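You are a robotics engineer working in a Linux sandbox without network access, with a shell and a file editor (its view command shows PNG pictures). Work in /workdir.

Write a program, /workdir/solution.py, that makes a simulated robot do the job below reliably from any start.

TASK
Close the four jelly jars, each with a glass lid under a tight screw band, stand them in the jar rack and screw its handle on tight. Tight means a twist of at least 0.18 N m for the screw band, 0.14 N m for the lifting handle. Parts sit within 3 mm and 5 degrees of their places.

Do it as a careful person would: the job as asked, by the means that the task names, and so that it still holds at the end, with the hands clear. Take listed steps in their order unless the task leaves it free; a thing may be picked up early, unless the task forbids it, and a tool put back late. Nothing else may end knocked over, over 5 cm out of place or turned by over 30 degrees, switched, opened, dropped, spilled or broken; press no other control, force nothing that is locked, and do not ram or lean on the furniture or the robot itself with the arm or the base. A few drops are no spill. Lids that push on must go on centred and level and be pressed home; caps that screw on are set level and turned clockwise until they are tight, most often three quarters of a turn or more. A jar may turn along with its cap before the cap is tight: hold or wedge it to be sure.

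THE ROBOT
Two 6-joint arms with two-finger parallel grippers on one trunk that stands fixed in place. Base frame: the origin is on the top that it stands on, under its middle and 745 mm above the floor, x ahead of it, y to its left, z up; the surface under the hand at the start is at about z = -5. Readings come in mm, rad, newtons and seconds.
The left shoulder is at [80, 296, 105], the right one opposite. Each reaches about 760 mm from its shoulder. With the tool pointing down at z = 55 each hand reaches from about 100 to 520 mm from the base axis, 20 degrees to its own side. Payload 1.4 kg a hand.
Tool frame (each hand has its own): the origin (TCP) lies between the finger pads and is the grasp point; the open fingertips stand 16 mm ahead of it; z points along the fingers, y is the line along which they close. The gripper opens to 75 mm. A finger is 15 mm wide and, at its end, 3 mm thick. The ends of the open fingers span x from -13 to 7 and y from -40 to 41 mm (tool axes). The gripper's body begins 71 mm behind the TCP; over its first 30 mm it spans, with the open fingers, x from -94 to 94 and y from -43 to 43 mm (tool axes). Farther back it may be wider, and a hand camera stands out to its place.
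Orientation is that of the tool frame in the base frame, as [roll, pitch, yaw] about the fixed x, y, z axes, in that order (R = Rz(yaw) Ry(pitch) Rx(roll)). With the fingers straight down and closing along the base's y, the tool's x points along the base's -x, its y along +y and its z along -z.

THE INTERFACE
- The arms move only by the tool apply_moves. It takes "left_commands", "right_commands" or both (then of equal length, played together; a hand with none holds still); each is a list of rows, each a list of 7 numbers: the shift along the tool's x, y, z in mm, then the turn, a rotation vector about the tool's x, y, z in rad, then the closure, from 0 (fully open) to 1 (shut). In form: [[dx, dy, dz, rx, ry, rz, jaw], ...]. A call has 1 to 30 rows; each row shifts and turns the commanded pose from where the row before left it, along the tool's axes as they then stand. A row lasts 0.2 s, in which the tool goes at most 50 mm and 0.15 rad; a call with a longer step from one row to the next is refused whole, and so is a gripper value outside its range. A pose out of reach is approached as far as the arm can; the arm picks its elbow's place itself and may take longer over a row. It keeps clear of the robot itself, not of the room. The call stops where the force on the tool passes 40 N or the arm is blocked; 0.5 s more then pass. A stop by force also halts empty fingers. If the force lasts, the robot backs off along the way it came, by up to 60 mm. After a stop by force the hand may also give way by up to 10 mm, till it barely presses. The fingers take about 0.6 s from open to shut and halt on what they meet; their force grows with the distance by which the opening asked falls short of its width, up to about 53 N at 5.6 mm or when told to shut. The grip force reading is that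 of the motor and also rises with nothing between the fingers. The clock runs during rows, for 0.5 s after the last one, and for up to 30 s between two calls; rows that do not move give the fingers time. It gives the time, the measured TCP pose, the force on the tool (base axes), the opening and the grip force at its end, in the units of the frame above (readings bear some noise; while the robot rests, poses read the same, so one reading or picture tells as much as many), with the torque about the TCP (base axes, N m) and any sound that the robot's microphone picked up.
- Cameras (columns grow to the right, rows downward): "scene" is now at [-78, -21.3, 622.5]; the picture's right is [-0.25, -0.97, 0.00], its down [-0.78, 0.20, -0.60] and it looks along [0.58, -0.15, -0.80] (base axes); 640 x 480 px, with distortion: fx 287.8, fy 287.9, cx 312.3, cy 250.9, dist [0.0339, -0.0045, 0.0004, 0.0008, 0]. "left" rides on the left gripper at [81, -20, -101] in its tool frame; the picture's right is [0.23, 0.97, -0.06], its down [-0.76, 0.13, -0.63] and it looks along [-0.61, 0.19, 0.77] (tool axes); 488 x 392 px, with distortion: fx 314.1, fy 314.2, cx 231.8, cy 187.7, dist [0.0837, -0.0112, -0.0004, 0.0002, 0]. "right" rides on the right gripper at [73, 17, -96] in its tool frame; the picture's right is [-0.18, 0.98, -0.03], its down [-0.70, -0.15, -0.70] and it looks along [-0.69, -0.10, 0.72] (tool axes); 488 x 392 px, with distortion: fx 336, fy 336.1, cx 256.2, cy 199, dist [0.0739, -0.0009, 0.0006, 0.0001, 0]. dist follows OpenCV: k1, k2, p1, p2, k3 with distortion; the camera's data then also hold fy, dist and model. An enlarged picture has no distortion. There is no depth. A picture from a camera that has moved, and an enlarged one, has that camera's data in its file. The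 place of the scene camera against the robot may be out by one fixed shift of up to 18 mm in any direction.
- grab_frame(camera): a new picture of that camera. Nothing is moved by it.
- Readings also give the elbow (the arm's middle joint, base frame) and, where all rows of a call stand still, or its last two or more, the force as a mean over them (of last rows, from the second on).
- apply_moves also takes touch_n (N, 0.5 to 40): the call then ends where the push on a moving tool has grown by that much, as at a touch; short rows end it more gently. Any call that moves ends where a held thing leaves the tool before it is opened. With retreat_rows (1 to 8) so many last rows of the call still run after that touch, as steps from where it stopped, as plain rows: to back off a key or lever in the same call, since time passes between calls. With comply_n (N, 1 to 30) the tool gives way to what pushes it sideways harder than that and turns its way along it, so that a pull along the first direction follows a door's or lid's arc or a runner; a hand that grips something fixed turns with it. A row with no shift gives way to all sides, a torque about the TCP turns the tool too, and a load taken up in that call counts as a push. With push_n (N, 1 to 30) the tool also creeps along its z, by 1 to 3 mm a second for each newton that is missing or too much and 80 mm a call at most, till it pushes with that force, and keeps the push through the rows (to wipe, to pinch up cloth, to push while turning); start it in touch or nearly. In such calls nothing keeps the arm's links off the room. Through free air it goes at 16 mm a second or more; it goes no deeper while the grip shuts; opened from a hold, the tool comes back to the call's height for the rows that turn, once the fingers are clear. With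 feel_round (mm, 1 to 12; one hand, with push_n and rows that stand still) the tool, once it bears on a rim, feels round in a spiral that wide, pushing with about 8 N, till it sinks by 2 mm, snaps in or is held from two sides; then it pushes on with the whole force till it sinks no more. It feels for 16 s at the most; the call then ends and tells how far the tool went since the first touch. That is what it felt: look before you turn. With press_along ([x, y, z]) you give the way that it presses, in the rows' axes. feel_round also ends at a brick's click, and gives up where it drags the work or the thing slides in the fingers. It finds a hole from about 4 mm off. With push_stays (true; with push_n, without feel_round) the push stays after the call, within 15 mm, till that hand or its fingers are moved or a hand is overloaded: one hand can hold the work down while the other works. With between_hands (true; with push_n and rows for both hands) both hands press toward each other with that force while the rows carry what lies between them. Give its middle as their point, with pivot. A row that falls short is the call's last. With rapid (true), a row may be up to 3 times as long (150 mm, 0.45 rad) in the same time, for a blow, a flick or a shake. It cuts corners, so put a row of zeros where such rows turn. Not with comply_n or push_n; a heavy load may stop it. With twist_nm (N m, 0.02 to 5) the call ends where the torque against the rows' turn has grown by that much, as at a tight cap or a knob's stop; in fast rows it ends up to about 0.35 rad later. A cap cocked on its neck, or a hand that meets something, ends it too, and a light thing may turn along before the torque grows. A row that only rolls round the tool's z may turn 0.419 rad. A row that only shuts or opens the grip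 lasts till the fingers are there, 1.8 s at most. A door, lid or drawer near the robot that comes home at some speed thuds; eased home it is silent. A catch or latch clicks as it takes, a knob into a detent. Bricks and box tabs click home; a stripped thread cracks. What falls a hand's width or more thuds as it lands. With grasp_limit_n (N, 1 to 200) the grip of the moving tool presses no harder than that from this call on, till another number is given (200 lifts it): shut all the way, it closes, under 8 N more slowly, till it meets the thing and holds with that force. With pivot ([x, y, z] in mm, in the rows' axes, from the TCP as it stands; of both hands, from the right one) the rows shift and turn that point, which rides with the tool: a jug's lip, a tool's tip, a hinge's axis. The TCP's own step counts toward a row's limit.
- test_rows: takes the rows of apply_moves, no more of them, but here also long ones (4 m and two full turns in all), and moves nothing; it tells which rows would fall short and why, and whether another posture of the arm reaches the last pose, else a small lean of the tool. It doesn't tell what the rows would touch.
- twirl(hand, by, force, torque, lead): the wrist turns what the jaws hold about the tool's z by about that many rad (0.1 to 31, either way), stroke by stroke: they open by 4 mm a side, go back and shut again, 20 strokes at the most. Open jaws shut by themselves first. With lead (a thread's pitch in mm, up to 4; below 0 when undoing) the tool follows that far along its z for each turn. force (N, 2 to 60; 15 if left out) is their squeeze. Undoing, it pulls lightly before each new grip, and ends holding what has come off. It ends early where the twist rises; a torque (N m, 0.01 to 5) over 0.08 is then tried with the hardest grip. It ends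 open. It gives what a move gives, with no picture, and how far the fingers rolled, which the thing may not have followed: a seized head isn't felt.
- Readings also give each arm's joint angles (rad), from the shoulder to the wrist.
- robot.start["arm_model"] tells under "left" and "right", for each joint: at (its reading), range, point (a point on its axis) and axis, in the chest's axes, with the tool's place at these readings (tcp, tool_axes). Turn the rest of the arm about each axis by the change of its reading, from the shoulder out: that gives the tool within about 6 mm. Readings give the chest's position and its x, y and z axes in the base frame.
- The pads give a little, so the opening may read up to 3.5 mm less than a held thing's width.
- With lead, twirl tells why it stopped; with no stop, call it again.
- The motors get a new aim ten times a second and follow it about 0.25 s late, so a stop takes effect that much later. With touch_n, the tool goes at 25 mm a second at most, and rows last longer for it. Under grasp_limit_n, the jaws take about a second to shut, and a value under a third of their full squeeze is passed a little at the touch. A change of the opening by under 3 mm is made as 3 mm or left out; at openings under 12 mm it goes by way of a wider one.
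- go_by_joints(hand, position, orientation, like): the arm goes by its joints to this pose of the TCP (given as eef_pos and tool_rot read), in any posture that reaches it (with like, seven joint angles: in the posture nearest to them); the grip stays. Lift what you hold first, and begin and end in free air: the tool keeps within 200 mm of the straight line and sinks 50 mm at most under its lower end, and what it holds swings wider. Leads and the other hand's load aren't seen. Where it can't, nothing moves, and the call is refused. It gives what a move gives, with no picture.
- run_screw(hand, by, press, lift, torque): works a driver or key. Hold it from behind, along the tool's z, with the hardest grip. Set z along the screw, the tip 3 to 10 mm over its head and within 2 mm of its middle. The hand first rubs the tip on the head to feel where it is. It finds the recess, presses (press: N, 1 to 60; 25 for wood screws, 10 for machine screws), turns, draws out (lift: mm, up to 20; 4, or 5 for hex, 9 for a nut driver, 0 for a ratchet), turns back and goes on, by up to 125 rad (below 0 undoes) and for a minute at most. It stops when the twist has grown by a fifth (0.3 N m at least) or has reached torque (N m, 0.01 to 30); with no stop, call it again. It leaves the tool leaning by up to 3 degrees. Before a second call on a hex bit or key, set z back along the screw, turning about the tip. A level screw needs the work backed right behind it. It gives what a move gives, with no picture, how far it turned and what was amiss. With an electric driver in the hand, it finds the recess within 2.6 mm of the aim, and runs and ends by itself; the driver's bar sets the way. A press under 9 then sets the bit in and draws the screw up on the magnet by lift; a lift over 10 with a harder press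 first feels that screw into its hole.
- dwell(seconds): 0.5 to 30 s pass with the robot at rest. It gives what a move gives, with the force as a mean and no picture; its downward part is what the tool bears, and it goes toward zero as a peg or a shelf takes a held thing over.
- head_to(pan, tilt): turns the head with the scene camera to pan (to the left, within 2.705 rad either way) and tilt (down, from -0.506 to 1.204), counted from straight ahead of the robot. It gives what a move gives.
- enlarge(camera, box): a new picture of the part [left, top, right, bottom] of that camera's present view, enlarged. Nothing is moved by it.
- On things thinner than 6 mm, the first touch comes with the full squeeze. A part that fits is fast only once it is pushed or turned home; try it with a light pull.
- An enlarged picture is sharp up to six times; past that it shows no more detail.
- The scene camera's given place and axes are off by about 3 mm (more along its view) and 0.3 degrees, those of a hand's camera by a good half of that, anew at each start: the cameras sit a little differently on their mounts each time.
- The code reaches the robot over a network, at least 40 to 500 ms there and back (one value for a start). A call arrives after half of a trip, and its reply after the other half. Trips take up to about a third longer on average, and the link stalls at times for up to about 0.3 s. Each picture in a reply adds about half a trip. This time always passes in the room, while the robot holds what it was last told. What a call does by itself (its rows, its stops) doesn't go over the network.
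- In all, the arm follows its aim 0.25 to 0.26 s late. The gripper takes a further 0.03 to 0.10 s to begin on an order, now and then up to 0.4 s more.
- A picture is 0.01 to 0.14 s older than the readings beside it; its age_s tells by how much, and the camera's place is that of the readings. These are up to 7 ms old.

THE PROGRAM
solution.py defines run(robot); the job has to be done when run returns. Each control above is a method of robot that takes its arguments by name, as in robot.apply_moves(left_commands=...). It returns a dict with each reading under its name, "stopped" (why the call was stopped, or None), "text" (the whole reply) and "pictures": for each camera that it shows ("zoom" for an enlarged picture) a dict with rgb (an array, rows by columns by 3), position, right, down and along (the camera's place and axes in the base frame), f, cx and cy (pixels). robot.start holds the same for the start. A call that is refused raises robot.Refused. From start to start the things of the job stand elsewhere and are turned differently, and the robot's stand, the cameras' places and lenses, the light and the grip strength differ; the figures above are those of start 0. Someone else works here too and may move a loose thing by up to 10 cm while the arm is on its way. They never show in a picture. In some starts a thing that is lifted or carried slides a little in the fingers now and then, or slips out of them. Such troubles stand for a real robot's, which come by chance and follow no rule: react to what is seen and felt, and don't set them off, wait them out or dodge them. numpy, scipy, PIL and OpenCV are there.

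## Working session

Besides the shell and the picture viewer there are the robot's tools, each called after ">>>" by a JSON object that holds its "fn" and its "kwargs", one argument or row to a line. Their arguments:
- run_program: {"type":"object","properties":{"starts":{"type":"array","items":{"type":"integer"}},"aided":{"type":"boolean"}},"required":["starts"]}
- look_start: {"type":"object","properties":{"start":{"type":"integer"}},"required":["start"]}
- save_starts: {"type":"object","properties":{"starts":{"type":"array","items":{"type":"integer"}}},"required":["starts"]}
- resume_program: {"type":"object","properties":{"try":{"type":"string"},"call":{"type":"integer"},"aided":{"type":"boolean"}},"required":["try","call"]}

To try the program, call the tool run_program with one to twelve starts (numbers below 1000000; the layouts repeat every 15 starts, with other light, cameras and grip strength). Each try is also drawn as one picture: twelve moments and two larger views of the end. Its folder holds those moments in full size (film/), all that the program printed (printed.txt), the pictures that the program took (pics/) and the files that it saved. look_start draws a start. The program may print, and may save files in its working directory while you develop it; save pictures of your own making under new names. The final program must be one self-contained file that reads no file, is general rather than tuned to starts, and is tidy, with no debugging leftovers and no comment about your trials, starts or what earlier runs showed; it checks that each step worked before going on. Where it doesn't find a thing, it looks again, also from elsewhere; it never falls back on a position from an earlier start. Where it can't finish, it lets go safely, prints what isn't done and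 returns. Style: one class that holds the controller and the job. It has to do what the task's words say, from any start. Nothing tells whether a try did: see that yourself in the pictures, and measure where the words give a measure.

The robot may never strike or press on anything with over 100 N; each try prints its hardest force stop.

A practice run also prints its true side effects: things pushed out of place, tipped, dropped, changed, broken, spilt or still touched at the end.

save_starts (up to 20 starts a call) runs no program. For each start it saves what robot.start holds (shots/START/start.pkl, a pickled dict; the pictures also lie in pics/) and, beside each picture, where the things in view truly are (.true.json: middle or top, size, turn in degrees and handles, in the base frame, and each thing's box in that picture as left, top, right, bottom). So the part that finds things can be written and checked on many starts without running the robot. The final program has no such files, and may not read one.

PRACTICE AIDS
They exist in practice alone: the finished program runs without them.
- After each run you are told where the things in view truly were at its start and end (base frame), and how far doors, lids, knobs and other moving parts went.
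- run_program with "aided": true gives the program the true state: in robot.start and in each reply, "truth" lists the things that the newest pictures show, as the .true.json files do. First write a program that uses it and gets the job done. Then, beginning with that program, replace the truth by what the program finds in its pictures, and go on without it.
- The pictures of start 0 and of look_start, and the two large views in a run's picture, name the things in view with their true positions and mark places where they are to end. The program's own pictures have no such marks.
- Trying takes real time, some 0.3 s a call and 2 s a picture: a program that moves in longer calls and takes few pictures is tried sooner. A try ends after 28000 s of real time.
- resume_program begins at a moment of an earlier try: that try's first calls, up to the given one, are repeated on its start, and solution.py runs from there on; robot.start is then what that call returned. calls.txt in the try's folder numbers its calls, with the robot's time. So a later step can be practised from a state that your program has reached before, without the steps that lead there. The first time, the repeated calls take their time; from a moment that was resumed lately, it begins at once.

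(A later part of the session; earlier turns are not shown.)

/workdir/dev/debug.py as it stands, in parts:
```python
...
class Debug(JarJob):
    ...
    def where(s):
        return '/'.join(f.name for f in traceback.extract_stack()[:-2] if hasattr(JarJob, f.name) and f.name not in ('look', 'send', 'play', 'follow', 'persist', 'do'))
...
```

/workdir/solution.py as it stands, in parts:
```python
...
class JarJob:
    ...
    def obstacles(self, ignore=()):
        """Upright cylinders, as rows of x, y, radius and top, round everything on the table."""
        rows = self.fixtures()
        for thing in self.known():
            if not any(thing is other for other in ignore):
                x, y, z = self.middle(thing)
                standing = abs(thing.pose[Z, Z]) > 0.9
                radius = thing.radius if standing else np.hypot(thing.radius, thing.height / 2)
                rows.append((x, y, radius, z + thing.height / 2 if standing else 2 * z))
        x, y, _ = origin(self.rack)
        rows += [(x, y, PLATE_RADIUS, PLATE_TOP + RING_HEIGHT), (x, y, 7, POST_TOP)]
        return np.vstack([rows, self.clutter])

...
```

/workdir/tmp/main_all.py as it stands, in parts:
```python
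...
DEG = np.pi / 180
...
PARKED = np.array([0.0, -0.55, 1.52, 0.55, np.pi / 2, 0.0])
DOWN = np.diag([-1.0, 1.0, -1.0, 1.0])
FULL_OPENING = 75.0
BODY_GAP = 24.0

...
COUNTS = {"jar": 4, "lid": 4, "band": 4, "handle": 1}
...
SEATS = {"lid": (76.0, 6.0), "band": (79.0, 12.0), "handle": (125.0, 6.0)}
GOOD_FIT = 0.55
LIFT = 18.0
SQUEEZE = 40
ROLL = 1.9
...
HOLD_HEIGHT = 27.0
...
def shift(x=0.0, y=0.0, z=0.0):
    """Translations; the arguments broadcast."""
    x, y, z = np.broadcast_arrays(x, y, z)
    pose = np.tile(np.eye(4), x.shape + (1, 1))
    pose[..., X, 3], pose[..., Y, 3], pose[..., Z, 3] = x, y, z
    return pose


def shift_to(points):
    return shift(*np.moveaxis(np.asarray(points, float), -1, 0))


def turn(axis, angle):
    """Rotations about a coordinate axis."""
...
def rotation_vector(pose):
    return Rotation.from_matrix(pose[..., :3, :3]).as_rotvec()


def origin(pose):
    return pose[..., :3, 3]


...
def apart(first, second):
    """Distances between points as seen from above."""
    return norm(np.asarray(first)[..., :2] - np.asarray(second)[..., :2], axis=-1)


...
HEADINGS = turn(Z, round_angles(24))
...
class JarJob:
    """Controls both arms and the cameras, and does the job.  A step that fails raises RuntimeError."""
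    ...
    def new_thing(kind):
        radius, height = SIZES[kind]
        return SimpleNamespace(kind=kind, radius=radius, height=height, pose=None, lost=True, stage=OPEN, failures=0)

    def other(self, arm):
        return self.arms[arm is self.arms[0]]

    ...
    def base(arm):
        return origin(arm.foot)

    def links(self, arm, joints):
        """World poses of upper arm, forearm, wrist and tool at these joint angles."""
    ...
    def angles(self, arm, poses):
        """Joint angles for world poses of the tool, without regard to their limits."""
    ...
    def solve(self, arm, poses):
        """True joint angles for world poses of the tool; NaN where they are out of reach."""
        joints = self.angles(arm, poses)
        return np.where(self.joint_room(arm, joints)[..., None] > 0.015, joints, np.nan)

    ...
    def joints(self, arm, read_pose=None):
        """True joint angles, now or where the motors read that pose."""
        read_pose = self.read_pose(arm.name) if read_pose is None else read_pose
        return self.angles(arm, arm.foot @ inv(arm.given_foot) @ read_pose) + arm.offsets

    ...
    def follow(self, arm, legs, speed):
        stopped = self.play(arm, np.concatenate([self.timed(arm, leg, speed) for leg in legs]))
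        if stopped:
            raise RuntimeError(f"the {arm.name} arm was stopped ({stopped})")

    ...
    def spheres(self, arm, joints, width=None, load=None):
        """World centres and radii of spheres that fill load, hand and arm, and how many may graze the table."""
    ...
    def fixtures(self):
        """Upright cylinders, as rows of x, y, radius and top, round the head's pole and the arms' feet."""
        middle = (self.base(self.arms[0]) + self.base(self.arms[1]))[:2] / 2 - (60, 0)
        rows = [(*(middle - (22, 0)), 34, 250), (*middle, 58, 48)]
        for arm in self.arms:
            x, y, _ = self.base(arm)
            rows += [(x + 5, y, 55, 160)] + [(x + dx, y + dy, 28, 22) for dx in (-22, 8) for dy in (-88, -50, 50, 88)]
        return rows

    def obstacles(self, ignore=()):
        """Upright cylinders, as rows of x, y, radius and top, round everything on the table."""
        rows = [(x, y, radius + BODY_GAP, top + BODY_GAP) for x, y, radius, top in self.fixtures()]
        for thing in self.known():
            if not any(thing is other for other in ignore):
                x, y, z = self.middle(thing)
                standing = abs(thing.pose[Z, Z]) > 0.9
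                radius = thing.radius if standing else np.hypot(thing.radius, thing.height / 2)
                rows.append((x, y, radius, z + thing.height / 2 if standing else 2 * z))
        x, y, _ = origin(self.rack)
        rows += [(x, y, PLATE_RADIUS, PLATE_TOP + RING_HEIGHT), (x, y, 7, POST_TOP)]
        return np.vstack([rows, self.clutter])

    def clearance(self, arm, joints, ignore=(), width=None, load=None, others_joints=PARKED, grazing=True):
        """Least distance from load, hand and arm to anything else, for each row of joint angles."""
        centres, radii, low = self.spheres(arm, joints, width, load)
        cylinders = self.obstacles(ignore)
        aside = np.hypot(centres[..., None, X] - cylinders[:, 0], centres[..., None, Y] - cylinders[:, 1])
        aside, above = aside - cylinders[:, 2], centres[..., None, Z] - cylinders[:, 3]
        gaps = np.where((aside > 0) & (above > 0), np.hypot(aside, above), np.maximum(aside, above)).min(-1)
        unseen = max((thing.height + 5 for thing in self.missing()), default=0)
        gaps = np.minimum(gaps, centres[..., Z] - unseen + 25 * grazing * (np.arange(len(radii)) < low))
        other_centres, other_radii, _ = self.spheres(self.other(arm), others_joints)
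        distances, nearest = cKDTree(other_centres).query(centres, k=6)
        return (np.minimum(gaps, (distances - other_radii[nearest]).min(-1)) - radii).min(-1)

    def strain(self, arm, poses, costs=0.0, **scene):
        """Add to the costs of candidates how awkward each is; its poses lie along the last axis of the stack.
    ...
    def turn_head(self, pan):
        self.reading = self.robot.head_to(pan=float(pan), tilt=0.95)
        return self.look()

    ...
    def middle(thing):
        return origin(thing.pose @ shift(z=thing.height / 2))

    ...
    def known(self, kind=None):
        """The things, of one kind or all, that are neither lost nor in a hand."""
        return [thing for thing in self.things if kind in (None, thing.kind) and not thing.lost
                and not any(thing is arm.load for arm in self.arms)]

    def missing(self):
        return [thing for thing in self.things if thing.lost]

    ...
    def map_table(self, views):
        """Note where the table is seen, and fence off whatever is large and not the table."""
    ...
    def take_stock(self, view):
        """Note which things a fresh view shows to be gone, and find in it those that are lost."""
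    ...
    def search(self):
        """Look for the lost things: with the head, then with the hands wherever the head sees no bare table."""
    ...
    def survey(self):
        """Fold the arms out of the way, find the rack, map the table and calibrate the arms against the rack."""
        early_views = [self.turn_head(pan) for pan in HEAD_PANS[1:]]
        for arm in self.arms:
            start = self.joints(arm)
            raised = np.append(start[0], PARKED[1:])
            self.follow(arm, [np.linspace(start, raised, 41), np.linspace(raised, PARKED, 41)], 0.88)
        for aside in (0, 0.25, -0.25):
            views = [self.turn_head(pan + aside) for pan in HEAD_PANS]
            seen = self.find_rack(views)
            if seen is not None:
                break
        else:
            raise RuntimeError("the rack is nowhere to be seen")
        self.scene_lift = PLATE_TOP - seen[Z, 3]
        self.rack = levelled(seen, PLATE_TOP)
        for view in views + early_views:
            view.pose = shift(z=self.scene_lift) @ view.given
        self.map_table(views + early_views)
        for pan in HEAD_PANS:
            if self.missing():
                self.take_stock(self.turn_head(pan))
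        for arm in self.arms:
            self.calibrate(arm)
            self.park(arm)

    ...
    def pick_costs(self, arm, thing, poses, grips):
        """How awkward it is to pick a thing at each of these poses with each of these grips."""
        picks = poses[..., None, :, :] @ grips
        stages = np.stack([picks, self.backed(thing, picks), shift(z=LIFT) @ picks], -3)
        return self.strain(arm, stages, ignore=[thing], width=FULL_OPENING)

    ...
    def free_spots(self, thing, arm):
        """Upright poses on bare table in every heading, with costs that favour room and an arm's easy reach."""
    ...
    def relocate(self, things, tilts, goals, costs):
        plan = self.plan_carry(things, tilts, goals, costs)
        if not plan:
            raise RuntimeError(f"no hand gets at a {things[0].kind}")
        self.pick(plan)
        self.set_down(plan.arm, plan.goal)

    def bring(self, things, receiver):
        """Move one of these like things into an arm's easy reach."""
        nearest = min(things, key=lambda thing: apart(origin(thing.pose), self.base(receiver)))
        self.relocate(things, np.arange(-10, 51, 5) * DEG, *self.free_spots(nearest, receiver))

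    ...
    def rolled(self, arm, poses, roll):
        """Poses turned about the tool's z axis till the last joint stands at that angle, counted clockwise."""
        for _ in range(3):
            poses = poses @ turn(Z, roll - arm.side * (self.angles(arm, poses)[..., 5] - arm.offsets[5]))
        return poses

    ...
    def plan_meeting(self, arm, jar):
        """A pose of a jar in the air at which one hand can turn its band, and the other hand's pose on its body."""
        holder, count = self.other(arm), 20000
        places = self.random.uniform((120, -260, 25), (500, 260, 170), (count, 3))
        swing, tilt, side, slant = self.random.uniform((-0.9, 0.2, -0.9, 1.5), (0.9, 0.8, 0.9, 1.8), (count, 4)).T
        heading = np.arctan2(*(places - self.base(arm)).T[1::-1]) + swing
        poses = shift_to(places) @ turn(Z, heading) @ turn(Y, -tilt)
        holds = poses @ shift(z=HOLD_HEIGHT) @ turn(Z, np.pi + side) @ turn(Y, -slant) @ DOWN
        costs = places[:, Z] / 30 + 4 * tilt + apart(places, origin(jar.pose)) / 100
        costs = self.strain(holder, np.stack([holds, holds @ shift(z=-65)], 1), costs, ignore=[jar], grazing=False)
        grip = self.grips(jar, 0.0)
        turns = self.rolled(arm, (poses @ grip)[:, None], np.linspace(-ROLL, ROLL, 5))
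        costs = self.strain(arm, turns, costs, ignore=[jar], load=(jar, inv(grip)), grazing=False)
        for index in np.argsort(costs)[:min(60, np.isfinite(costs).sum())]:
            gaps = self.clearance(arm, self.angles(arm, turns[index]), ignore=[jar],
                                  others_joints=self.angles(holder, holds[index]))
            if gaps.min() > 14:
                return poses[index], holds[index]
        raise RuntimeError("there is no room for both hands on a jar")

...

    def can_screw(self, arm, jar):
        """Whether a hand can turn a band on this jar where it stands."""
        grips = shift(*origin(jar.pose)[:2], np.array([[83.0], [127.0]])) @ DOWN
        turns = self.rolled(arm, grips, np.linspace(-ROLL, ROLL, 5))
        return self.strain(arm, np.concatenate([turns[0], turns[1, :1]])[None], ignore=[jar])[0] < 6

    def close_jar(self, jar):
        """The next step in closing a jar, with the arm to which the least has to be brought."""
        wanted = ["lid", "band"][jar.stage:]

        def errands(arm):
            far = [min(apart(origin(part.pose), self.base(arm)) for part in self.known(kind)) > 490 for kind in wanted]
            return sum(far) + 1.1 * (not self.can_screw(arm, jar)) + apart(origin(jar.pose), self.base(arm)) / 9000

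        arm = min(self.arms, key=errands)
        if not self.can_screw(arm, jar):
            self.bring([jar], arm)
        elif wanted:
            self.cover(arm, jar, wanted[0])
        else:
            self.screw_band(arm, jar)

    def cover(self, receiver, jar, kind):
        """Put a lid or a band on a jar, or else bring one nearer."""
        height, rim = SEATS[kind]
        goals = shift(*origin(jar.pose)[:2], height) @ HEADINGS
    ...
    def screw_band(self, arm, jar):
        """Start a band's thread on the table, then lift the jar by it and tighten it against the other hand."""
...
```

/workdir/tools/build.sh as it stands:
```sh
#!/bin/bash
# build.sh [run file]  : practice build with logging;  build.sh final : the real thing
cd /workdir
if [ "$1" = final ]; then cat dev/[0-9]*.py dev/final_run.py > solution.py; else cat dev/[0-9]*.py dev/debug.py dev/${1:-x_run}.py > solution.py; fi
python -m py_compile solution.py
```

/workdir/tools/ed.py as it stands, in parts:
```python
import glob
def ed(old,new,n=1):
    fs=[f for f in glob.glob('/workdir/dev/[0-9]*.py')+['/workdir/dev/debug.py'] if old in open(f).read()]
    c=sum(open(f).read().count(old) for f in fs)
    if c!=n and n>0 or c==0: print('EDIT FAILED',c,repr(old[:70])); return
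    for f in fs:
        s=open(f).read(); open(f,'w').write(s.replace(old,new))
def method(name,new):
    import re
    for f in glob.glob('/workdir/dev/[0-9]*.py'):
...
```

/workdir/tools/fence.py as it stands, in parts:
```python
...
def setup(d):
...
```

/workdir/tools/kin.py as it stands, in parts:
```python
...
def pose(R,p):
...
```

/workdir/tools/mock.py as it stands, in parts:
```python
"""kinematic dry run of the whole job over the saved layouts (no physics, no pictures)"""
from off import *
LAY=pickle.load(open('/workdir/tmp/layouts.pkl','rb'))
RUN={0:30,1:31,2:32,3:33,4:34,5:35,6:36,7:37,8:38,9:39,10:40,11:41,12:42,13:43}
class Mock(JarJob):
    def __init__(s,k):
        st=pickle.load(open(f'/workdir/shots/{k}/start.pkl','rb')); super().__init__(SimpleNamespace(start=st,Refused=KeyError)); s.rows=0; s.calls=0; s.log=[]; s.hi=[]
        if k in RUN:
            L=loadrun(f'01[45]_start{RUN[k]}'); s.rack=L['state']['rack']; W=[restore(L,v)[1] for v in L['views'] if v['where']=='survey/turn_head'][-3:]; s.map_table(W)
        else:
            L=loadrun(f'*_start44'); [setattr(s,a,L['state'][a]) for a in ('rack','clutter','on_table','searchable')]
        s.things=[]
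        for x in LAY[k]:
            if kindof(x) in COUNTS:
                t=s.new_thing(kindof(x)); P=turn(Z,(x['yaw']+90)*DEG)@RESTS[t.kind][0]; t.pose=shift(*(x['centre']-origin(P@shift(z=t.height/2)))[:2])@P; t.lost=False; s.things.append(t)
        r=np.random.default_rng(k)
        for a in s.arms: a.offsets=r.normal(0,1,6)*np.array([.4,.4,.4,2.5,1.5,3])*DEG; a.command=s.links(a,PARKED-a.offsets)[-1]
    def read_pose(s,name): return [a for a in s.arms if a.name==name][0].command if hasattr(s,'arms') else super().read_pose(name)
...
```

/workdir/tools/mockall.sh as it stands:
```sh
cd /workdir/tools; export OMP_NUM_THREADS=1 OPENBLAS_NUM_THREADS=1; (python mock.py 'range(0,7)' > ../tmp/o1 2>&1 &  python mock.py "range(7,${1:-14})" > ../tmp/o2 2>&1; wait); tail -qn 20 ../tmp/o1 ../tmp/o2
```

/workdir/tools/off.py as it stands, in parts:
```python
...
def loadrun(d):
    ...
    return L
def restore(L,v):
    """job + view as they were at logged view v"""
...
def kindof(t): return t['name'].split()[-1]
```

View /workdir/tmp/m.png

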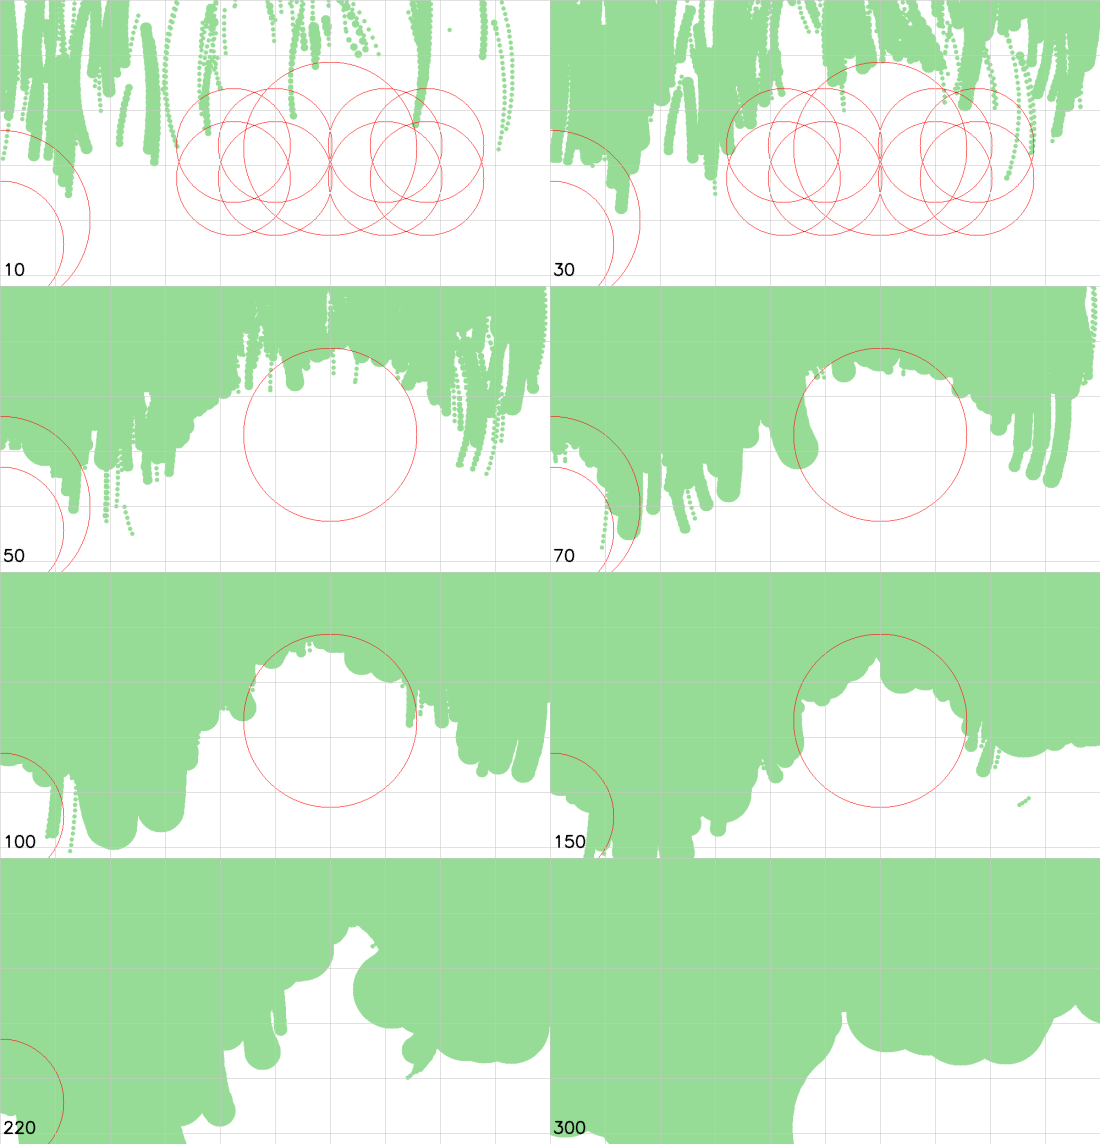

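```bash
cd /workdir/tools && cat > probe4.py <<'E'
from probe import *
def box(c,lo,hi): c=c.copy(); c[...,1]=abs(c[...,1]); d=np.maximum(np.array(lo)-c,c-np.array(hi)); return norm(np.maximum(d,0),axis=-1)+np.minimum(d.max(-1),0)
R=[]
for o in O:
    if o['tag']!='body': continue
    m=re.search(r'\(row (\d+)',o['text']); a=j.arms[o['h']=='right']; k=int(m[1])-1 if m else 30
    if k<5: continue
    c,r,_=j.spheres(a,o['path'][4:k]); g=(box(c,(12,185,-10),(92,412,20))-r)[:,:36]; i,s=np.unravel_index(g.argmin(),g.shape)
    col=(np.hypot(c[...,0]-65,abs(c[...,1])-300)-55-r)[:,:36]; col[c[:,:36,2]>200]=99
    if g.min()<40: R.append((g.min(),f"g{g.min():.0f} s{s} row{i+5}/{k} {c[i,s].round()} col{col.min():.0f} tcp{origin(j.links(a,o['path'][i+4])[-1]).round()} z{j.links(a,o['path'][i+4])[-1][:3,2].round(1)} {o['text'].split('short by')[-1][:22]}"))
for r in sorted(R): print(r[1])
E
python probe4.py | tail -n +2 | head -60
```

```text
g-9 s1 row27/27 [  87. -378.    8.] col21 tcp[  85. -418.   19.] z[-0.6  0.1 -0.8]  6.0 mm and 0.0 rad; n
g-8 s0 row23/23 [ 79. 189.   8.] col-14 tcp[ 94. 226.  20.] z[-0.3  0.1 -0.9]  6.0 mm and 0.0 rad; n
g-7 s0 row30/30 [ 88. 194.  17.] col13 tcp[105. 213.  50.] z[ 0.   0.6 -0.8] every row is in reach
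g3 s4 row13/13 [ 95. 184.  27.] col37 tcp[125. 153.  25.] z[-0.3 -0.3 -0.9]  8.0 mm and 0.0 rad; n
g6 s1 row30/30 [  90. -180.   29.] col11 tcp[ 128. -181.   46.] z[ 0.1 -0.4 -0.9] every row is in reach
g9 s1 row30/30 [ 38. 415.  33.] col26 tcp[ 76. 432.  38.] z[-0.1 -0.1 -1. ] every row is in reach
g10 s0 row15/15 [ 105. -406.   25.] col6 tcp[ 142. -407.   43.] z[ 0.1 -0.2 -1. ]  9.0 mm and 0.0 rad; n
g12 s5 row26/26 [ 108. -190.   26.] col30 tcp[ 149. -178.   31.] z[ 0.2  0.1 -1. ]  7.0 mm and 0.0 rad; n
g13 s15 row20/20 [ 88. 174.  39.] col52 tcp[ 67. 110.  37.] z[-0.4 -0.4 -0.9]  5.0 mm and 0.0 rad; n
g17 s1 row16/16 [ 107. -359.   35.] col13 tcp[  87. -381.   64.] z[-0.7  0.2 -0.7]  5.0 mm and 0.0 rad; n
g18 s3 row30/30 [ 67. 161.  16.] col68 tcp[ 68. 120.  13.] z[ 0.2  0.1 -1. ] every row is in reach
g19 s1 row13/14 [  94. -404.   43.] col40 tcp[ 108. -443.   50.] z[-0.3  0.  -1. ]  5.0 mm and 0.0 rad; n
g19 s0 row19/19 [  98. -396.   42.] col28 tcp[ 128. -420.   56.] z[ 0. -0. -1.]  7.0 mm and 0.0 rad; n
g21 s1 row30/30 [115. 211.  29.] col26 tcp[127. 174.  41.] z[ 0.1  0.  -1. ] every row is in reach
g21 s5 row30/30 [111. 382.  38.] col18 tcp[154. 385.  41.] z[ 0.1 -0.1 -1. ] every row is in reach
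g22 s8 row18/18 [ 94. 171.  46.] col-8 tcp[141. 160.  64.] z[ 0.6 -0.2 -0.8]  6.0 mm and 0.0 rad; n
g23 s0 row21/21 [  62. -439.   25.] col-11 tcp[ 102. -439.   36.] z[-0.  -0.3 -1. ]  8.0 mm and 0.0 rad; n
g24 s1 row21/21 [ 91. 190.  48.] col54 tcp[ 60. 162.  50.] z[-0.1  0.5 -0.9]  5.0 mm and 0.0 rad; n
g24 s15 row22/22 [ 104. -174.   49.] col-7 tcp[ 169. -193.   46.] z[ 0.5  0.1 -0.9]  7.0 mm and 0.0 rad; n
g24 s1 row14/18 [  92. -418.   47.] col29 tcp[ 123. -445.   49.] z[-0.6 -0.3 -0.8]  5.0 mm and 0.0 rad; n
g27 s14 row18/26 [ 72. 156.  42.] col48 tcp[ 90. 100.  11.] z[ 0. -0. -1.]  6.0 mm and 0.0 rad; n
g28 s0 row21/21 [ 111. -227.   46.] col16 tcp[ 133. -193.   55.] z[ 0.1 -0.1 -1. ]  4.0 mm and 0.0 rad; n
g29 s0 row22/22 [ 91. 407.  53.] col33 tcp[127. 422.  42.] z[-0.5 -0.2 -0.8]  5.0 mm and 0.0 rad; n
g30 s0 row27/27 [ 74. 172.  51.] col-11 tcp[102. 160.  79.] z[ 0.5  0.1 -0.9]  6.0 mm and 0.0 rad; n
g30 s0 row18/18 [ 126. -251.   18.] col7 tcp[ 165. -239.   26.] z[-0.3  0.4 -0.9]  4.0 mm and 0.0 rad; n
g31 s4 row18/18 [125. 179.  34.] col9 tcp[ 93. 151.  31.] z[-0.1  0.1 -1. ]  7.0 mm and 0.0 rad; n
g32 s1 row17/17 [109. 212.  52.] col25 tcp[123. 174.  63.] z[ 0.3  0.2 -0.9]  4.0 mm and 0.0 rad; n
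g33 s9 row17/17 [ 115. -208.   52.] col10 tcp[ 149. -246.   60.] z[-0.2 -0.7 -0.7]  3.0 mm and 0.0 rad; n
g34 s0 row23/23 [104. 217.  56.] col-14 tcp[138. 203.  74.] z[ 0.2 -0.  -1. ]  7.0 mm and 0.0 rad; n
g34 s1 row8/8 [101. 394.  57.] col32 tcp[140. 385.  45.] z[-0.5  0.4 -0.8]  4.0 mm and 0.0 rad; n
g35 s0 row5/12 [ 85. 150.  36.] col29 tcp[112. 125.  54.] z[ 0.2 -0.  -1. ]  3.0 mm and 0.0 rad; a
g35 s20 row10/10 [ 124. -387.   54.] col9 tcp[ 189. -326.   32.] z[ 0.2  0.4 -0.9]  7.0 mm and 0.0 rad; n
g35 s9 row20/20 [116. 406.  54.] col27 tcp[157. 437.  62.] z[ 0.4  0.2 -0.9]  4.0 mm and 0.0 rad; n
g35 s30 row28/28 [  52. -225.   75.] col1 tcp[ 171. -281.   41.] z[ 0.5 -0.4 -0.8]  6.0 mm and 0.0 rad; n
g35 s1 row30/30 [  76. -446.   40.] col-3 tcp[  52. -443.   74.] z[-0.6 -0.2 -0.8] every row is in reach
g35 s1 row26/26 [ 99. 396.  59.] col-6 tcp[136. 377.  58.] z[-0.1  0.4 -0.9]  5.0 mm and 0.0 rad; n
g36 s0 row29/29 [104. 209.  58.] col38 tcp[127. 178.  71.] z[ 0.4  0.3 -0.9]  6.0 mm and 0.0 rad; n
g37 s0 row24/24 [115. 323.  54.] col-24 tcp[ 94. 348.  80.] z[-0.4  0.1 -0.9]  3.0 mm and 0.0 rad; n
g37 s14 row11/11 [ 131. -363.   45.] col9 tcp[ 193. -348.   25.] z[ 0.2 -0.1 -1. ]  8.0 mm and 0.0 rad; n
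g37 s1 row14/14 [ 97. 392.  61.] col38 tcp[134. 409.  72.] z[ 0.  -0.1 -1. ]  5.0 mm and 0.0 rad; n
g40 s0 row21/21 [108. 156.  49.] col-11 tcp[143. 152.  71.] z[ 0.2 -0.2 -0.9]  4.0 mm and 0.0 rad; n
```

```bash
cd /workdir/tools && cat > probe5.py <<'E'
from probe import *
from scipy.optimize import differential_evolution as de
S=[(a,q) for t,w,a,q,oq in B if t=='body' and 'early' not in w]
S0=[(j.arms[o['h']=='right'],o['path'][-1]) for o in O if o['tag']=='body' and 'every' in o['text']]
def pack(S):
    C=np.array([j.spheres(a,q,width=0)[0][:36] for a,q in S]); U=np.array([inv(j.links(a,q)[0]) for a,q in S]); 
    return C,np.einsum('nij,nkj->nki',U[:,:3,:3],C)+U[:,None,:3,3]
r=j.spheres(*S[0])[1][:36]; D=pack(S); D0=pack(S0)
def cyl(C,x,y,R,top):
    a=np.hypot(C[...,0]-x,abs(C[...,1])-y)-R; b=C[...,2]-top; return np.where((a>0)&(b>0),np.hypot(a,b),np.maximum(a,b))-r
def parts(p,D):
    C,L=D; g=np.stack([cyl(C,p[0],0,p[1],999),cyl(C,p[2],0,p[3],p[4]),cyl(C,p[5],300,p[6],p[7]),np.hypot(np.hypot(L[...,0],L[...,1]),np.minimum(L[...,2],0)+np.maximum(L[...,2]-150,0))-r-p[8]])
    g[:,:,:22]-=p[9]; g[:,:,30:33]-=p[10]; g[:,:,33:]-=p[11]; return g
def cost(p): return np.abs(parts(p,D).min((0,2))).sum()+np.maximum(-parts(p,D0).min((0,2)),0).sum()
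f=de(cost,[(-60,20),(10,100),(-30,30),(40,120),(20,150),(40,90),(40,110),(60,250),(10,90),(-20,30),(-60,30),(-20,20)],seed=0,maxiter=300,tol=1e-3,polish=False)
print(f.x.round(),f.fun/len(S)); g=parts(f.x,D); print(np.percentile(g.min((0,2)),[0,5,25,50,75,95,100]),collections.Counter(g.min(2).argmin(0).tolist()),collections.Counter(g.min(0).argmin(1).tolist()))
for i in np.argsort(-abs(g.min((0,2))))[:8]: a,q=S[i]; print(g.min((0,2))[i].round(),q,origin(j.links(a,q)[-1]).round())
E
python probe5.py | tail -n +2
```

```text
[ -5.  11.   4.  62. 122.  43. 101. 153.  58.  -9. -22. -20.] 9.701296715432795
[-36.69 -23.17  -5.55   0.32   6.77  19.34  39.26] Counter({2: 66, 1: 46, 0: 19, 3: 7}) Counter({30: 34, 26: 20, 27: 19, 22: 11, 23: 10, 24: 6, 1: 5, 0: 4, 25: 4, 33: 3, 16: 3, 14: 2, 11: 2, 20: 2, 10: 2, 29: 2, 34: 1, 28: 1, 3: 1, 9: 1, 21: 1, 15: 1, 6: 1, 4: 1, 7: 1})
39.0 [ 1.51  0.72  0.71  0.95  1.44 -0.39] [  92. -264.  198.]
-37.0 [ 1.52  0.26  2.01  0.82  1.68 -1.46] [138.  17.  14.]
34.0 [-0.57  0.03  2.32  1.36  1.71 -1.62] [127. 422.  42.]
-33.0 [-0.49 -0.39  2.43  1.43  1.85  0.45] [ 92. 348.  79.]
-30.0 [ 1.52  0.81  1.05  1.17  1.49 -0.52] [ 93. 151.  31.]
-28.0 [ 1.27 -0.04  2.21  0.7   1.12  0.94] [41.  6. 71.]
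-27.0 [ 1.59  0.28  2.17  0.92  2.06 -0.9 ] [164. -77.  15.]
27.0 [-0.84 -0.21  2.38  1.16  1.74 -1.02] [ 102. -443.   51.]
```

```bash
cd /workdir/tools && python - <<'E'
from ed import *
ed("""rows += [(x + 5, y, 55, 160)] + [(x + dx, y + dy, 28, 22) for dx in (-22, 8) for dy in (-88, -50, 50, 88)]""",
"""rows += [(x + 5, y, 55, 160)] + [(x + dx, y + dy, 26, 22) for dx in (-24, 9) for dy in (-88, -52, 52, 88)]""")
ed("""        rows = [(x, y, radius + BODY_GAP, top + BODY_GAP) for x, y, radius, top in self.fixtures()]
""","""        rows = self.fixtures()
""")
ed("""        gaps = np.where((aside > 0) & (above > 0), np.hypot(aside, above), np.maximum(aside, above)).min(-1)
        unseen = max((thing.height + 5 for thing in self.missing()), default=0)
        gaps = np.minimum(gaps, centres""","""        gaps = np.where((aside > 0) & (above > 0), np.hypot(aside, above), np.maximum(aside, above))
        gaps[..., radii >= 20, :len(self.fixtures())] -= BODY_GAP
        unseen = max((thing.height + 5 for thing in self.missing() if not arm.load), default=0)
        gaps = np.minimum(gaps.min(-1), centres""")
ed("BODY_GAP = 24.0","BODY_GAP = 20.0")
method('can_screw','''
    def screw_costs(self, arm, jar, poses):
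        """How awkward it is for a hand to turn a band on a jar that stands at each of these poses."""
        grips = shift_to(origin(poses) * (1, 1, 0))[:, None] @ shift(z=[83] * 5 + [127]) @ DOWN
        return self.strain(arm, self.rolled(arm, grips, ROLL * np.array([-1, -0.5, 0, 0.5, 1, -1])), ignore=[jar])
''')
method('close_jar','''
    def close_jar(self, jar):
        """The next step in closing a jar, with the arm to which the least has to be brought."""
        wanted = ["lid", "band"][jar.stage:]
        astray = {arm.name: self.screw_costs(arm, jar, jar.pose[None])[0] > 6 for arm in self.arms}

        def errands(arm):
            far = [min(apart(origin(part.pose), self.base(arm)) for part in self.known(kind)) > 490 for kind in wanted]
            return sum(far) + 1.1 * astray[arm.name] + apart(origin(jar.pose), self.base(arm)) / 9000

        arm = min(self.arms, key=errands)
        if astray[arm.name]:
            spots, costs = self.free_spots(jar, arm)
            self.relocate([jar], CARRY_TILTS, spots, costs + 3 * self.screw_costs(arm, jar, spots))
        elif wanted:
            self.cover(arm, jar, wanted[0])
        else:
            self.screw_band(arm, jar)
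''')
ed("self.relocate(things, np.arange(-10, 51, 5) * DEG,","self.relocate(things, CARRY_TILTS,")
ed("GOOD_FIT = 0.55\n","CARRY_TILTS = np.arange(-10, 51, 5) * DEG\nGOOD_FIT = 0.55\n")
ed("""                self.take_stock(self.turn_head(pan))
""","""                self.take_stock(self.turn_head(pan))
        for thing in self.known():
            self.clutter = self.clutter[apart(self.clutter, self.middle(thing)) > 75]
""")
ed("count = self.other(arm), 20000","count = self.other(arm), 40000")
ed("""        for index in np.argsort(costs)[:min(60, np.isfinite(costs).sum())]:""","""        for index in np.argsort(costs)[:np.isfinite(costs).sum()]:""")
s=open('mock.py').read()
s=s.replace("""        if k in RUN:
            L=loadrun(f'01[45]_start{RUN[k]}'); s.rack=L['state']['rack']; W=[restore(L,v)[1] for v in L['views'] if v['where']=='survey/turn_head'][-3:]; s.map_table(W)
        else:
            L=loadrun(f'*_start44'); [setattr(s,a,L['state'][a]) for a in ('rack','clutter','on_table','searchable')]
""","""        o=setup(f'01[456]_start{RUN[k]}')[1]; [setattr(s,a,getattr(o,a)) for a in ('rack','clutter','on_table','searchable')]
""").replace("6:36,","6:51,14:44,").replace("from off import *","from fence import *").replace("""        r=np.random.default_rng(k)
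""","""        r=np.random.default_rng(k+100*int(os.environ.get('SEED',0))); s.random=r
        for t in s.known(): s.clutter=s.clutter[apart(s.clutter,s.middle(t))>75]
""")
open('mock.py','w').write(s)
E
cd ..; bash tools/mockall.sh 15 | sed -E 's/^([0-9]+) .*(.{130})$/\1 ... \2/'
```

```text
0 ... >10:14 Rl5:0 Rb10:0 M[297 -16  45]36 Rj30:3 Rj20:2 Lj20:1 Rj10:0 Lh>64:5 Rh25:2 rS100/39 | sim 815s cpu 29s jar z/tilt [118.   2.]
1 ... 5:4 Rh20:1 rS100/22 rS130/43 rS75/33 rS130/49 rS75/18 rS100/25 rS75/24 rS130/35 rS130/43 | sim 949s cpu 40s jar z/tilt [135.  11.]
2 ... 33 lS100/29 lS100/29 lS75/29 lS100/29 lS75/22 lS75/22 lS100/33 lS75/22 lS100/33 lS75/22 | sim 1033s cpu 39s jar z/tilt [243.   1.]
3 ...  hands on a jar ['next_step', 'close_jar', 'screw_band', 'plan_meeting', 'plan_meeting'] | sim 624s cpu 30s jar z/tilt [168.   1.]
4 ...  hands on a jar ['next_step', 'close_jar', 'screw_band', 'plan_meeting', 'plan_meeting'] | sim 771s cpu 29s jar z/tilt [187.   0.]
5 ... :0 M[ 362 -180   75]14 Rj0:0 Rj0:0 Rj0:0 Rj0:1 Rh>84:29 Rh>59:4 Rh10:0 rS100/18 rS130/33 | sim 804s cpu 47s jar z/tilt [169.  11.]
6 ... j0:0 Lh>99:20 Lh>59:4 Lh15:1 lS75/22 lS100/29 lS75/22 lS100/18 lS100/22 lS100/29 lS75/29 | sim 906s cpu 68s jar z/tilt [185.  11.]
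7 ... th hands on a jar ['next_step', 'close_jar', 'screw_band', 'plan_meeting', 'plan_meeting'] | sim 378s cpu 20s jar z/tilt [87.  0.]
8 ... 0:0 M[229 -75  51]25 Lj30:3 Lj10:0 Lj5:0 Lj0:0 Lh>63:10 Lh15:1 lS100/22 lS130/41 lS75/35 | sim 821s cpu 39s jar z/tilt [169.  11.]
9 ...  M[ 335 -250   95]22 Rj0:0 Rj0:0 Rj0:0 Rj20:6 Rh>114:29 Rh>59:4 Rh20:1 rS100/29 rS100/29 | sim 757s cpu 42s jar z/tilt [175.  11.]
10 ... 50 165  87]12 Lj0:0 Lj0:0 Lj0:0 Lj15:1 Lh>55:4 Lh15:1 lS100/18 lS100/29 lS75/18 lS100/29 | sim 965s cpu 36s jar z/tilt [189.   0.]
11 ... 0]33 Rj>5:9 Rl5:1 Rb5:0 M[297  13  41]36 Rj5:0 Rj5:0 Rj5:0 Rj10:2 Rh>55:7 Rh20:1 rS75/29 | sim 736s cpu 37s jar z/tilt [189.   0.]
12 ... 5:0 Lj5:0 Lj5:0 Lj5:0 ERR no hand gets at a handle ['next_step', 'stand_up', 'relocate'] | sim 717s cpu 33s jar z/tilt [170.   1.]
13 ...  hands on a jar ['next_step', 'close_jar', 'screw_band', 'plan_meeting', 'plan_meeting'] | sim 564s cpu 44s jar z/tilt [169.  11.]
14 ... :0 Lb25:2 M[238  69  69]19 ERR no hand gets at a jar ['next_step', 'close_jar', 'relocate'] | sim 126s cpu 7s jar z/tilt [73.  0.]
```

```bash
cd /workdir/tools && python - <<'E'
from ed import *
method('plan_meeting','''
    def plan_meeting(self, arm, jar):
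        """A pose of a jar in the air at which one hand can turn its band, and the other hand's pose on its body."""
        holder, grip, count = self.other(arm), self.grips(jar, 0.0), 20000
        places = self.random.uniform((120, -260, 25), (500, 260, 170), (count, 3))
        swing, tilt, side, slant = self.random.uniform((-0.9, 0.2, -0.9, 1.5), (0.9, 0.8, 0.9, 1.8), (count, 4)).T
        heading = np.arctan2(*(places - self.base(arm)).T[1::-1]) + swing
        poses = shift_to(places) @ turn(Z, heading) @ turn(Y, -tilt)
        turns = self.rolled(arm, (poses @ grip)[:, None], np.linspace(-ROLL, ROLL, 5))
        holds = poses @ shift(z=HOLD_HEIGHT) @ turn(Z, np.pi + side) @ turn(Y, -slant) @ DOWN
        holds = holds[:, None] @ shift(z=[0, -65])
        costs = places[:, Z] / 30 + 4 * tilt + apart(places, origin(jar.pose)) / 100
        costs[np.isnan(np.hstack([self.solve(arm, turns), self.solve(holder, holds)])).any((1, 2))] = np.inf
        order = np.argsort(costs)[:np.isfinite(costs).sum()]
        for batch in np.split(order, range(200, len(order), 200)):
            totals = self.strain(holder, holds[batch], costs[batch], ignore=[jar], grazing=False)
            totals = self.strain(arm, turns[batch], totals, ignore=[jar], load=(jar, inv(grip)), grazing=False)
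            for index in batch[np.argsort(totals)[:(totals < costs[batch] + 8).sum()]]:
                gaps = self.clearance(arm, self.angles(arm, turns[index]), ignore=[jar],
                                      others_joints=self.angles(holder, holds[index, 0]))
                if gaps.min() > 14:
                    return poses[index], holds[index, 0]
        raise RuntimeError("there is no room for both hands on a jar")
''')
E
cat > t1.py <<'E'
from mock import *
j=Mock(14)
for t in j.known('jar'):
    print(origin(t.pose),[ (apart(origin(t.pose),j.base(a)).round(), j.pick_costs(a,t,t.pose@HEADINGS,j.grips(t,CARRY_TILTS)).min(0).round()) for a in j.arms[:1]], np.sort(apart(j.obstacles([t]),origin(t.pose))-j.obstacles([t])[:,2])[:3])
print([(kindof(x),x['centre']) for x in LAY[14] if kindof(x) not in ('lid','band')])
E
python t1.py; python mock.py '[3,7,14]' | cut -c1-600
```

```text
[151. 363.   0.] [(np.float64(111.0), array([inf, inf, inf, inf, inf, inf, inf, inf, inf, inf, inf, inf, inf]))] [51.61 56.73 59.73]
[263. 400.   0.] [(np.float64(226.0), array([1., 1., 0., 0., 0., 0., 0., 0., 0., 0., 0., 1., 2.]))] [ 89.95 120.96 123.42]
[295. 252.   0.] [(np.float64(240.0), array([1., 0., 0., 0., 0., 0., 0., 0., 0., 0., 0., 1., 1.]))] [ 75.35 123.42 147.45]
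[423. 372.   0.] [(np.float64(370.0), array([12., inf, inf,  8.,  1.,  0.,  0.,  0.,  0.,  0.,  0.,  0.,  0.]))] [ 85.12  96.62 100.97]
[('rack', [290.0, 73.0, 62.0]), ('jar', [151.0, 363.0, 37.0]), ('jar', [263.0, 400.0, 37.0]), ('jar', [295.0, 252.0, 37.0]), ('jar', [423.0, 372.0, 37.0]), ('handle', [329.0, 544.0, 7.0]), ('pan', [682.0, -361.0, 49.0]), ('pot', [591.0, 569.0, 87.0])]
3 Rj>20:7 Lj>0:8 Rl0:0 Rb0:0 M[175  -1  34]38 Rj>20:8 Rj>40:14 Rl5:0 Rb0:0 M[ 424 -200   83]16 Rl5:0 Rb0:0 M[ 389 -111   80]12 Rl5:1 Rb10:6 M[ 458 -254   74]21 Rj0:0 Rj0:0 Rj0:0 Rj5:0 Lh>55:7 Rh5:0 rS100/11 | sim 877s cpu 41s jar z/tilt [168.   1.]
7 Lj>0:3 Lj>10:7 Ll5:0 Lb5:0 M[288 183  83]21 Lj>40:13 Ll5:0 Lb5:0 M[376 144  95]13 Ll25:2 Lb10:0 M[322 160  72]20 Lj>10:7 Rl10:2 Rb20:2 M[ 260 -107   59]24 Lj5:0 Lj5:0 Lj0:0 Lj5:0 Lh>63:5 Lh15:3 lS100/22 | sim 728s cpu 37s jar z/tilt [161.   0.]
14 Ll5:0 Lb25:2 M[326 253  76]42 ERR no hand gets at a jar ['next_step', 'close_jar', 'relocate'] | sim 115s cpu 8s jar z/tilt [77.  0.]
```

```bash
cd /workdir/tools && python - <<'E'
from fence import *
P=[]
for k in range(15):
    for t in LAY[k]:
        x,y,_=t['centre']
        if kindof(t) in COUNTS and (np.hypot(x-60,abs(y)-300)<165 or np.hypot(x,y)<135): P.append((k,kindof(t),x,y,round(np.hypot(x-60,abs(y)-300))))
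print(P)
open('/workdir/dev/x_probe2.py','w').write(f'''PLACES={P}
import re
def run(robot):
    j=JarJob(robot); out=[]; j.rack=shift(2000,0,0); j.things=[]
    for arm in j.arms:
        start = j.joints(arm); raised = np.append(start[0], PARKED[1:])
        j.follow(arm, [np.linspace(start, raised, 41), np.linspace(raised, PARKED, 41)], 0.88)
    R=np.random.default_rng(1)
    for k,kind,x,y,r in PLACES:
        arm=j.arms[int(y<0)]; t=j.new_thing(kind); t.pose=shift(x,y,-4)
        P=(t.pose@HEADINGS[:,None]@j.grips(t,np.arange(-20,41,10)*DEG)).reshape(-1,4,4); Q=j.solve(arm,P); ok=np.isfinite(Q[:,0]); P,Q=P[ok],Q[ok]
        g=j.clearance(arm,Q); I=R.permutation(np.flatnonzero((g>-32)&(g<30)))[:90 if r<125 else 45]
        for i in I:
            path=np.linspace(j.joints(arm,arm.command),Q[i],13)[1:]; W=j.links(arm,path)[-1]; st=inv(np.concatenate([[arm.command],W[:-1]]))@W
            rows=[[*map(float,r),0.] for r in np.hstack([origin(st),rotation_vector(st)])]
            out.append(dict(k=k,kind=kind,xy=(x,y),h=arm.name,q=Q[i],text=robot.test_rows(**{{arm.name+'_commands':rows}})['text']))
    pickle.dump(out,open('probe.pkl','wb')); print(len(out))
''')
E
cd ..; tools/build.sh x_probe2
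```

```text
[(1, 'lid', 170.0, -217.0, 138), (2, 'band', 102.0, 171.0, 136), (3, 'jar', 169.0, 197.0, 150), (4, 'lid', 145.0, -406.0, 136), (5, 'jar', 114.0, -51.0, 255), (5, 'band', 118.0, -432.0, 144), (6, 'band', 118.0, 49.0, 258), (7, 'band', 91.0, -74.0, 228), (8, 'jar', 213.0, 293.0, 153), (8, 'lid', 98.0, -16.0, 287), (8, 'lid', 158.0, -290.0, 99), (9, 'band', 17.0, -450.0, 156), (10, 'band', 82.0, 107.0, 194), (11, 'jar', 71.0, -105.0, 195), (12, 'jar', 140.0, 425.0, 148), (12, 'lid', 147.0, 234.0, 109), (13, 'jar', 43.0, -103.0, 198), (14, 'jar', 151.0, 363.0, 111), (14, 'band', 146.0, -240.0, 105)]
```

>>> {"fn": "run_program", "kwargs": {
  "starts": [44],
  "aided": true
}}

```text
start 44: the program ran to its end; ended at 358 s after 919 calls; force stops 0; side effects: none; picture: runs/020_start44/film.png
truly, at the start (base frame, mm): jar rack middle [290.0, 73.0, 62.0], turned -72.0 degrees; quince jelly jar middle [151.0, 363.0, 37.0], turned -78.0 degrees; glass lid middle [200.0, -179.0, 4.0], turned -89.0 degrees; quince jelly jar middle [263.0, 400.0, 37.0], turned -17.0 degrees; glass lid middle [324.0, -104.0, 4.0], turned 97.0 degrees; quince jelly jar middle [295.0, 252.0, 37.0], turned 81.0 degrees; glass lid middle [137.0, -153.0, 4.0], turned 62.0 degrees; quince jelly jar middle [423.0, 372.0, 37.0], turned 8.0 degrees; glass lid middle [244.0, -82.0, 4.0], turned 174.0 degrees; screw band middle [445.0, -404.0, 7.0], turned 107.0 degrees; screw band middle [146.0, -240.0, 7.0], turned 157.0 degrees; screw band middle [405.0, -97.0, 7.0], turned -3.0 degrees; screw band middle [423.0, -251.0, 7.0], turned -156.0 degrees; lifting handle middle [329.0, 544.0, 7.0], turned -138.0 degrees; copper preserving pan middle [682.0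, -361.0, 49.0], turned -65.0 degrees; water bath pot middle [591.0, 569.0, 87.0], turned -95.0 degrees
truly, at the end (base frame, mm): jar rack middle [290.0, 73.0, 62.0], turned -72.0 degrees; quince jelly jar middle [151.0, 363.0, 37.0], turned -78.0 degrees; glass lid middle [200.0, -179.0, 4.0], turned -89.0 degrees; quince jelly jar middle [263.0, 400.0, 37.0], turned -17.0 degrees; glass lid middle [324.0, -104.0, 4.0], turned 97.0 degrees; quince jelly jar middle [295.0, 252.0, 37.0], turned 81.0 degrees; glass lid middle [137.0, -153.0, 4.0], turned 62.0 degrees; quince jelly jar middle [423.0, 372.0, 37.0], turned 8.0 degrees; glass lid middle [244.0, -82.0, 4.0], turned 174.0 degrees; screw band middle [445.0, -404.0, 7.0], turned 107.0 degrees; screw band middle [146.0, -240.0, 7.0], turned 157.0 degrees; screw band middle [405.0, -97.0, 7.0], turned -3.0 degrees; screw band middle [423.0, -251.0, 7.0], turned -156.0 degrees; lifting handle middle [329.0, 544.0, 7.0], turned -138.0 degrees
917
```

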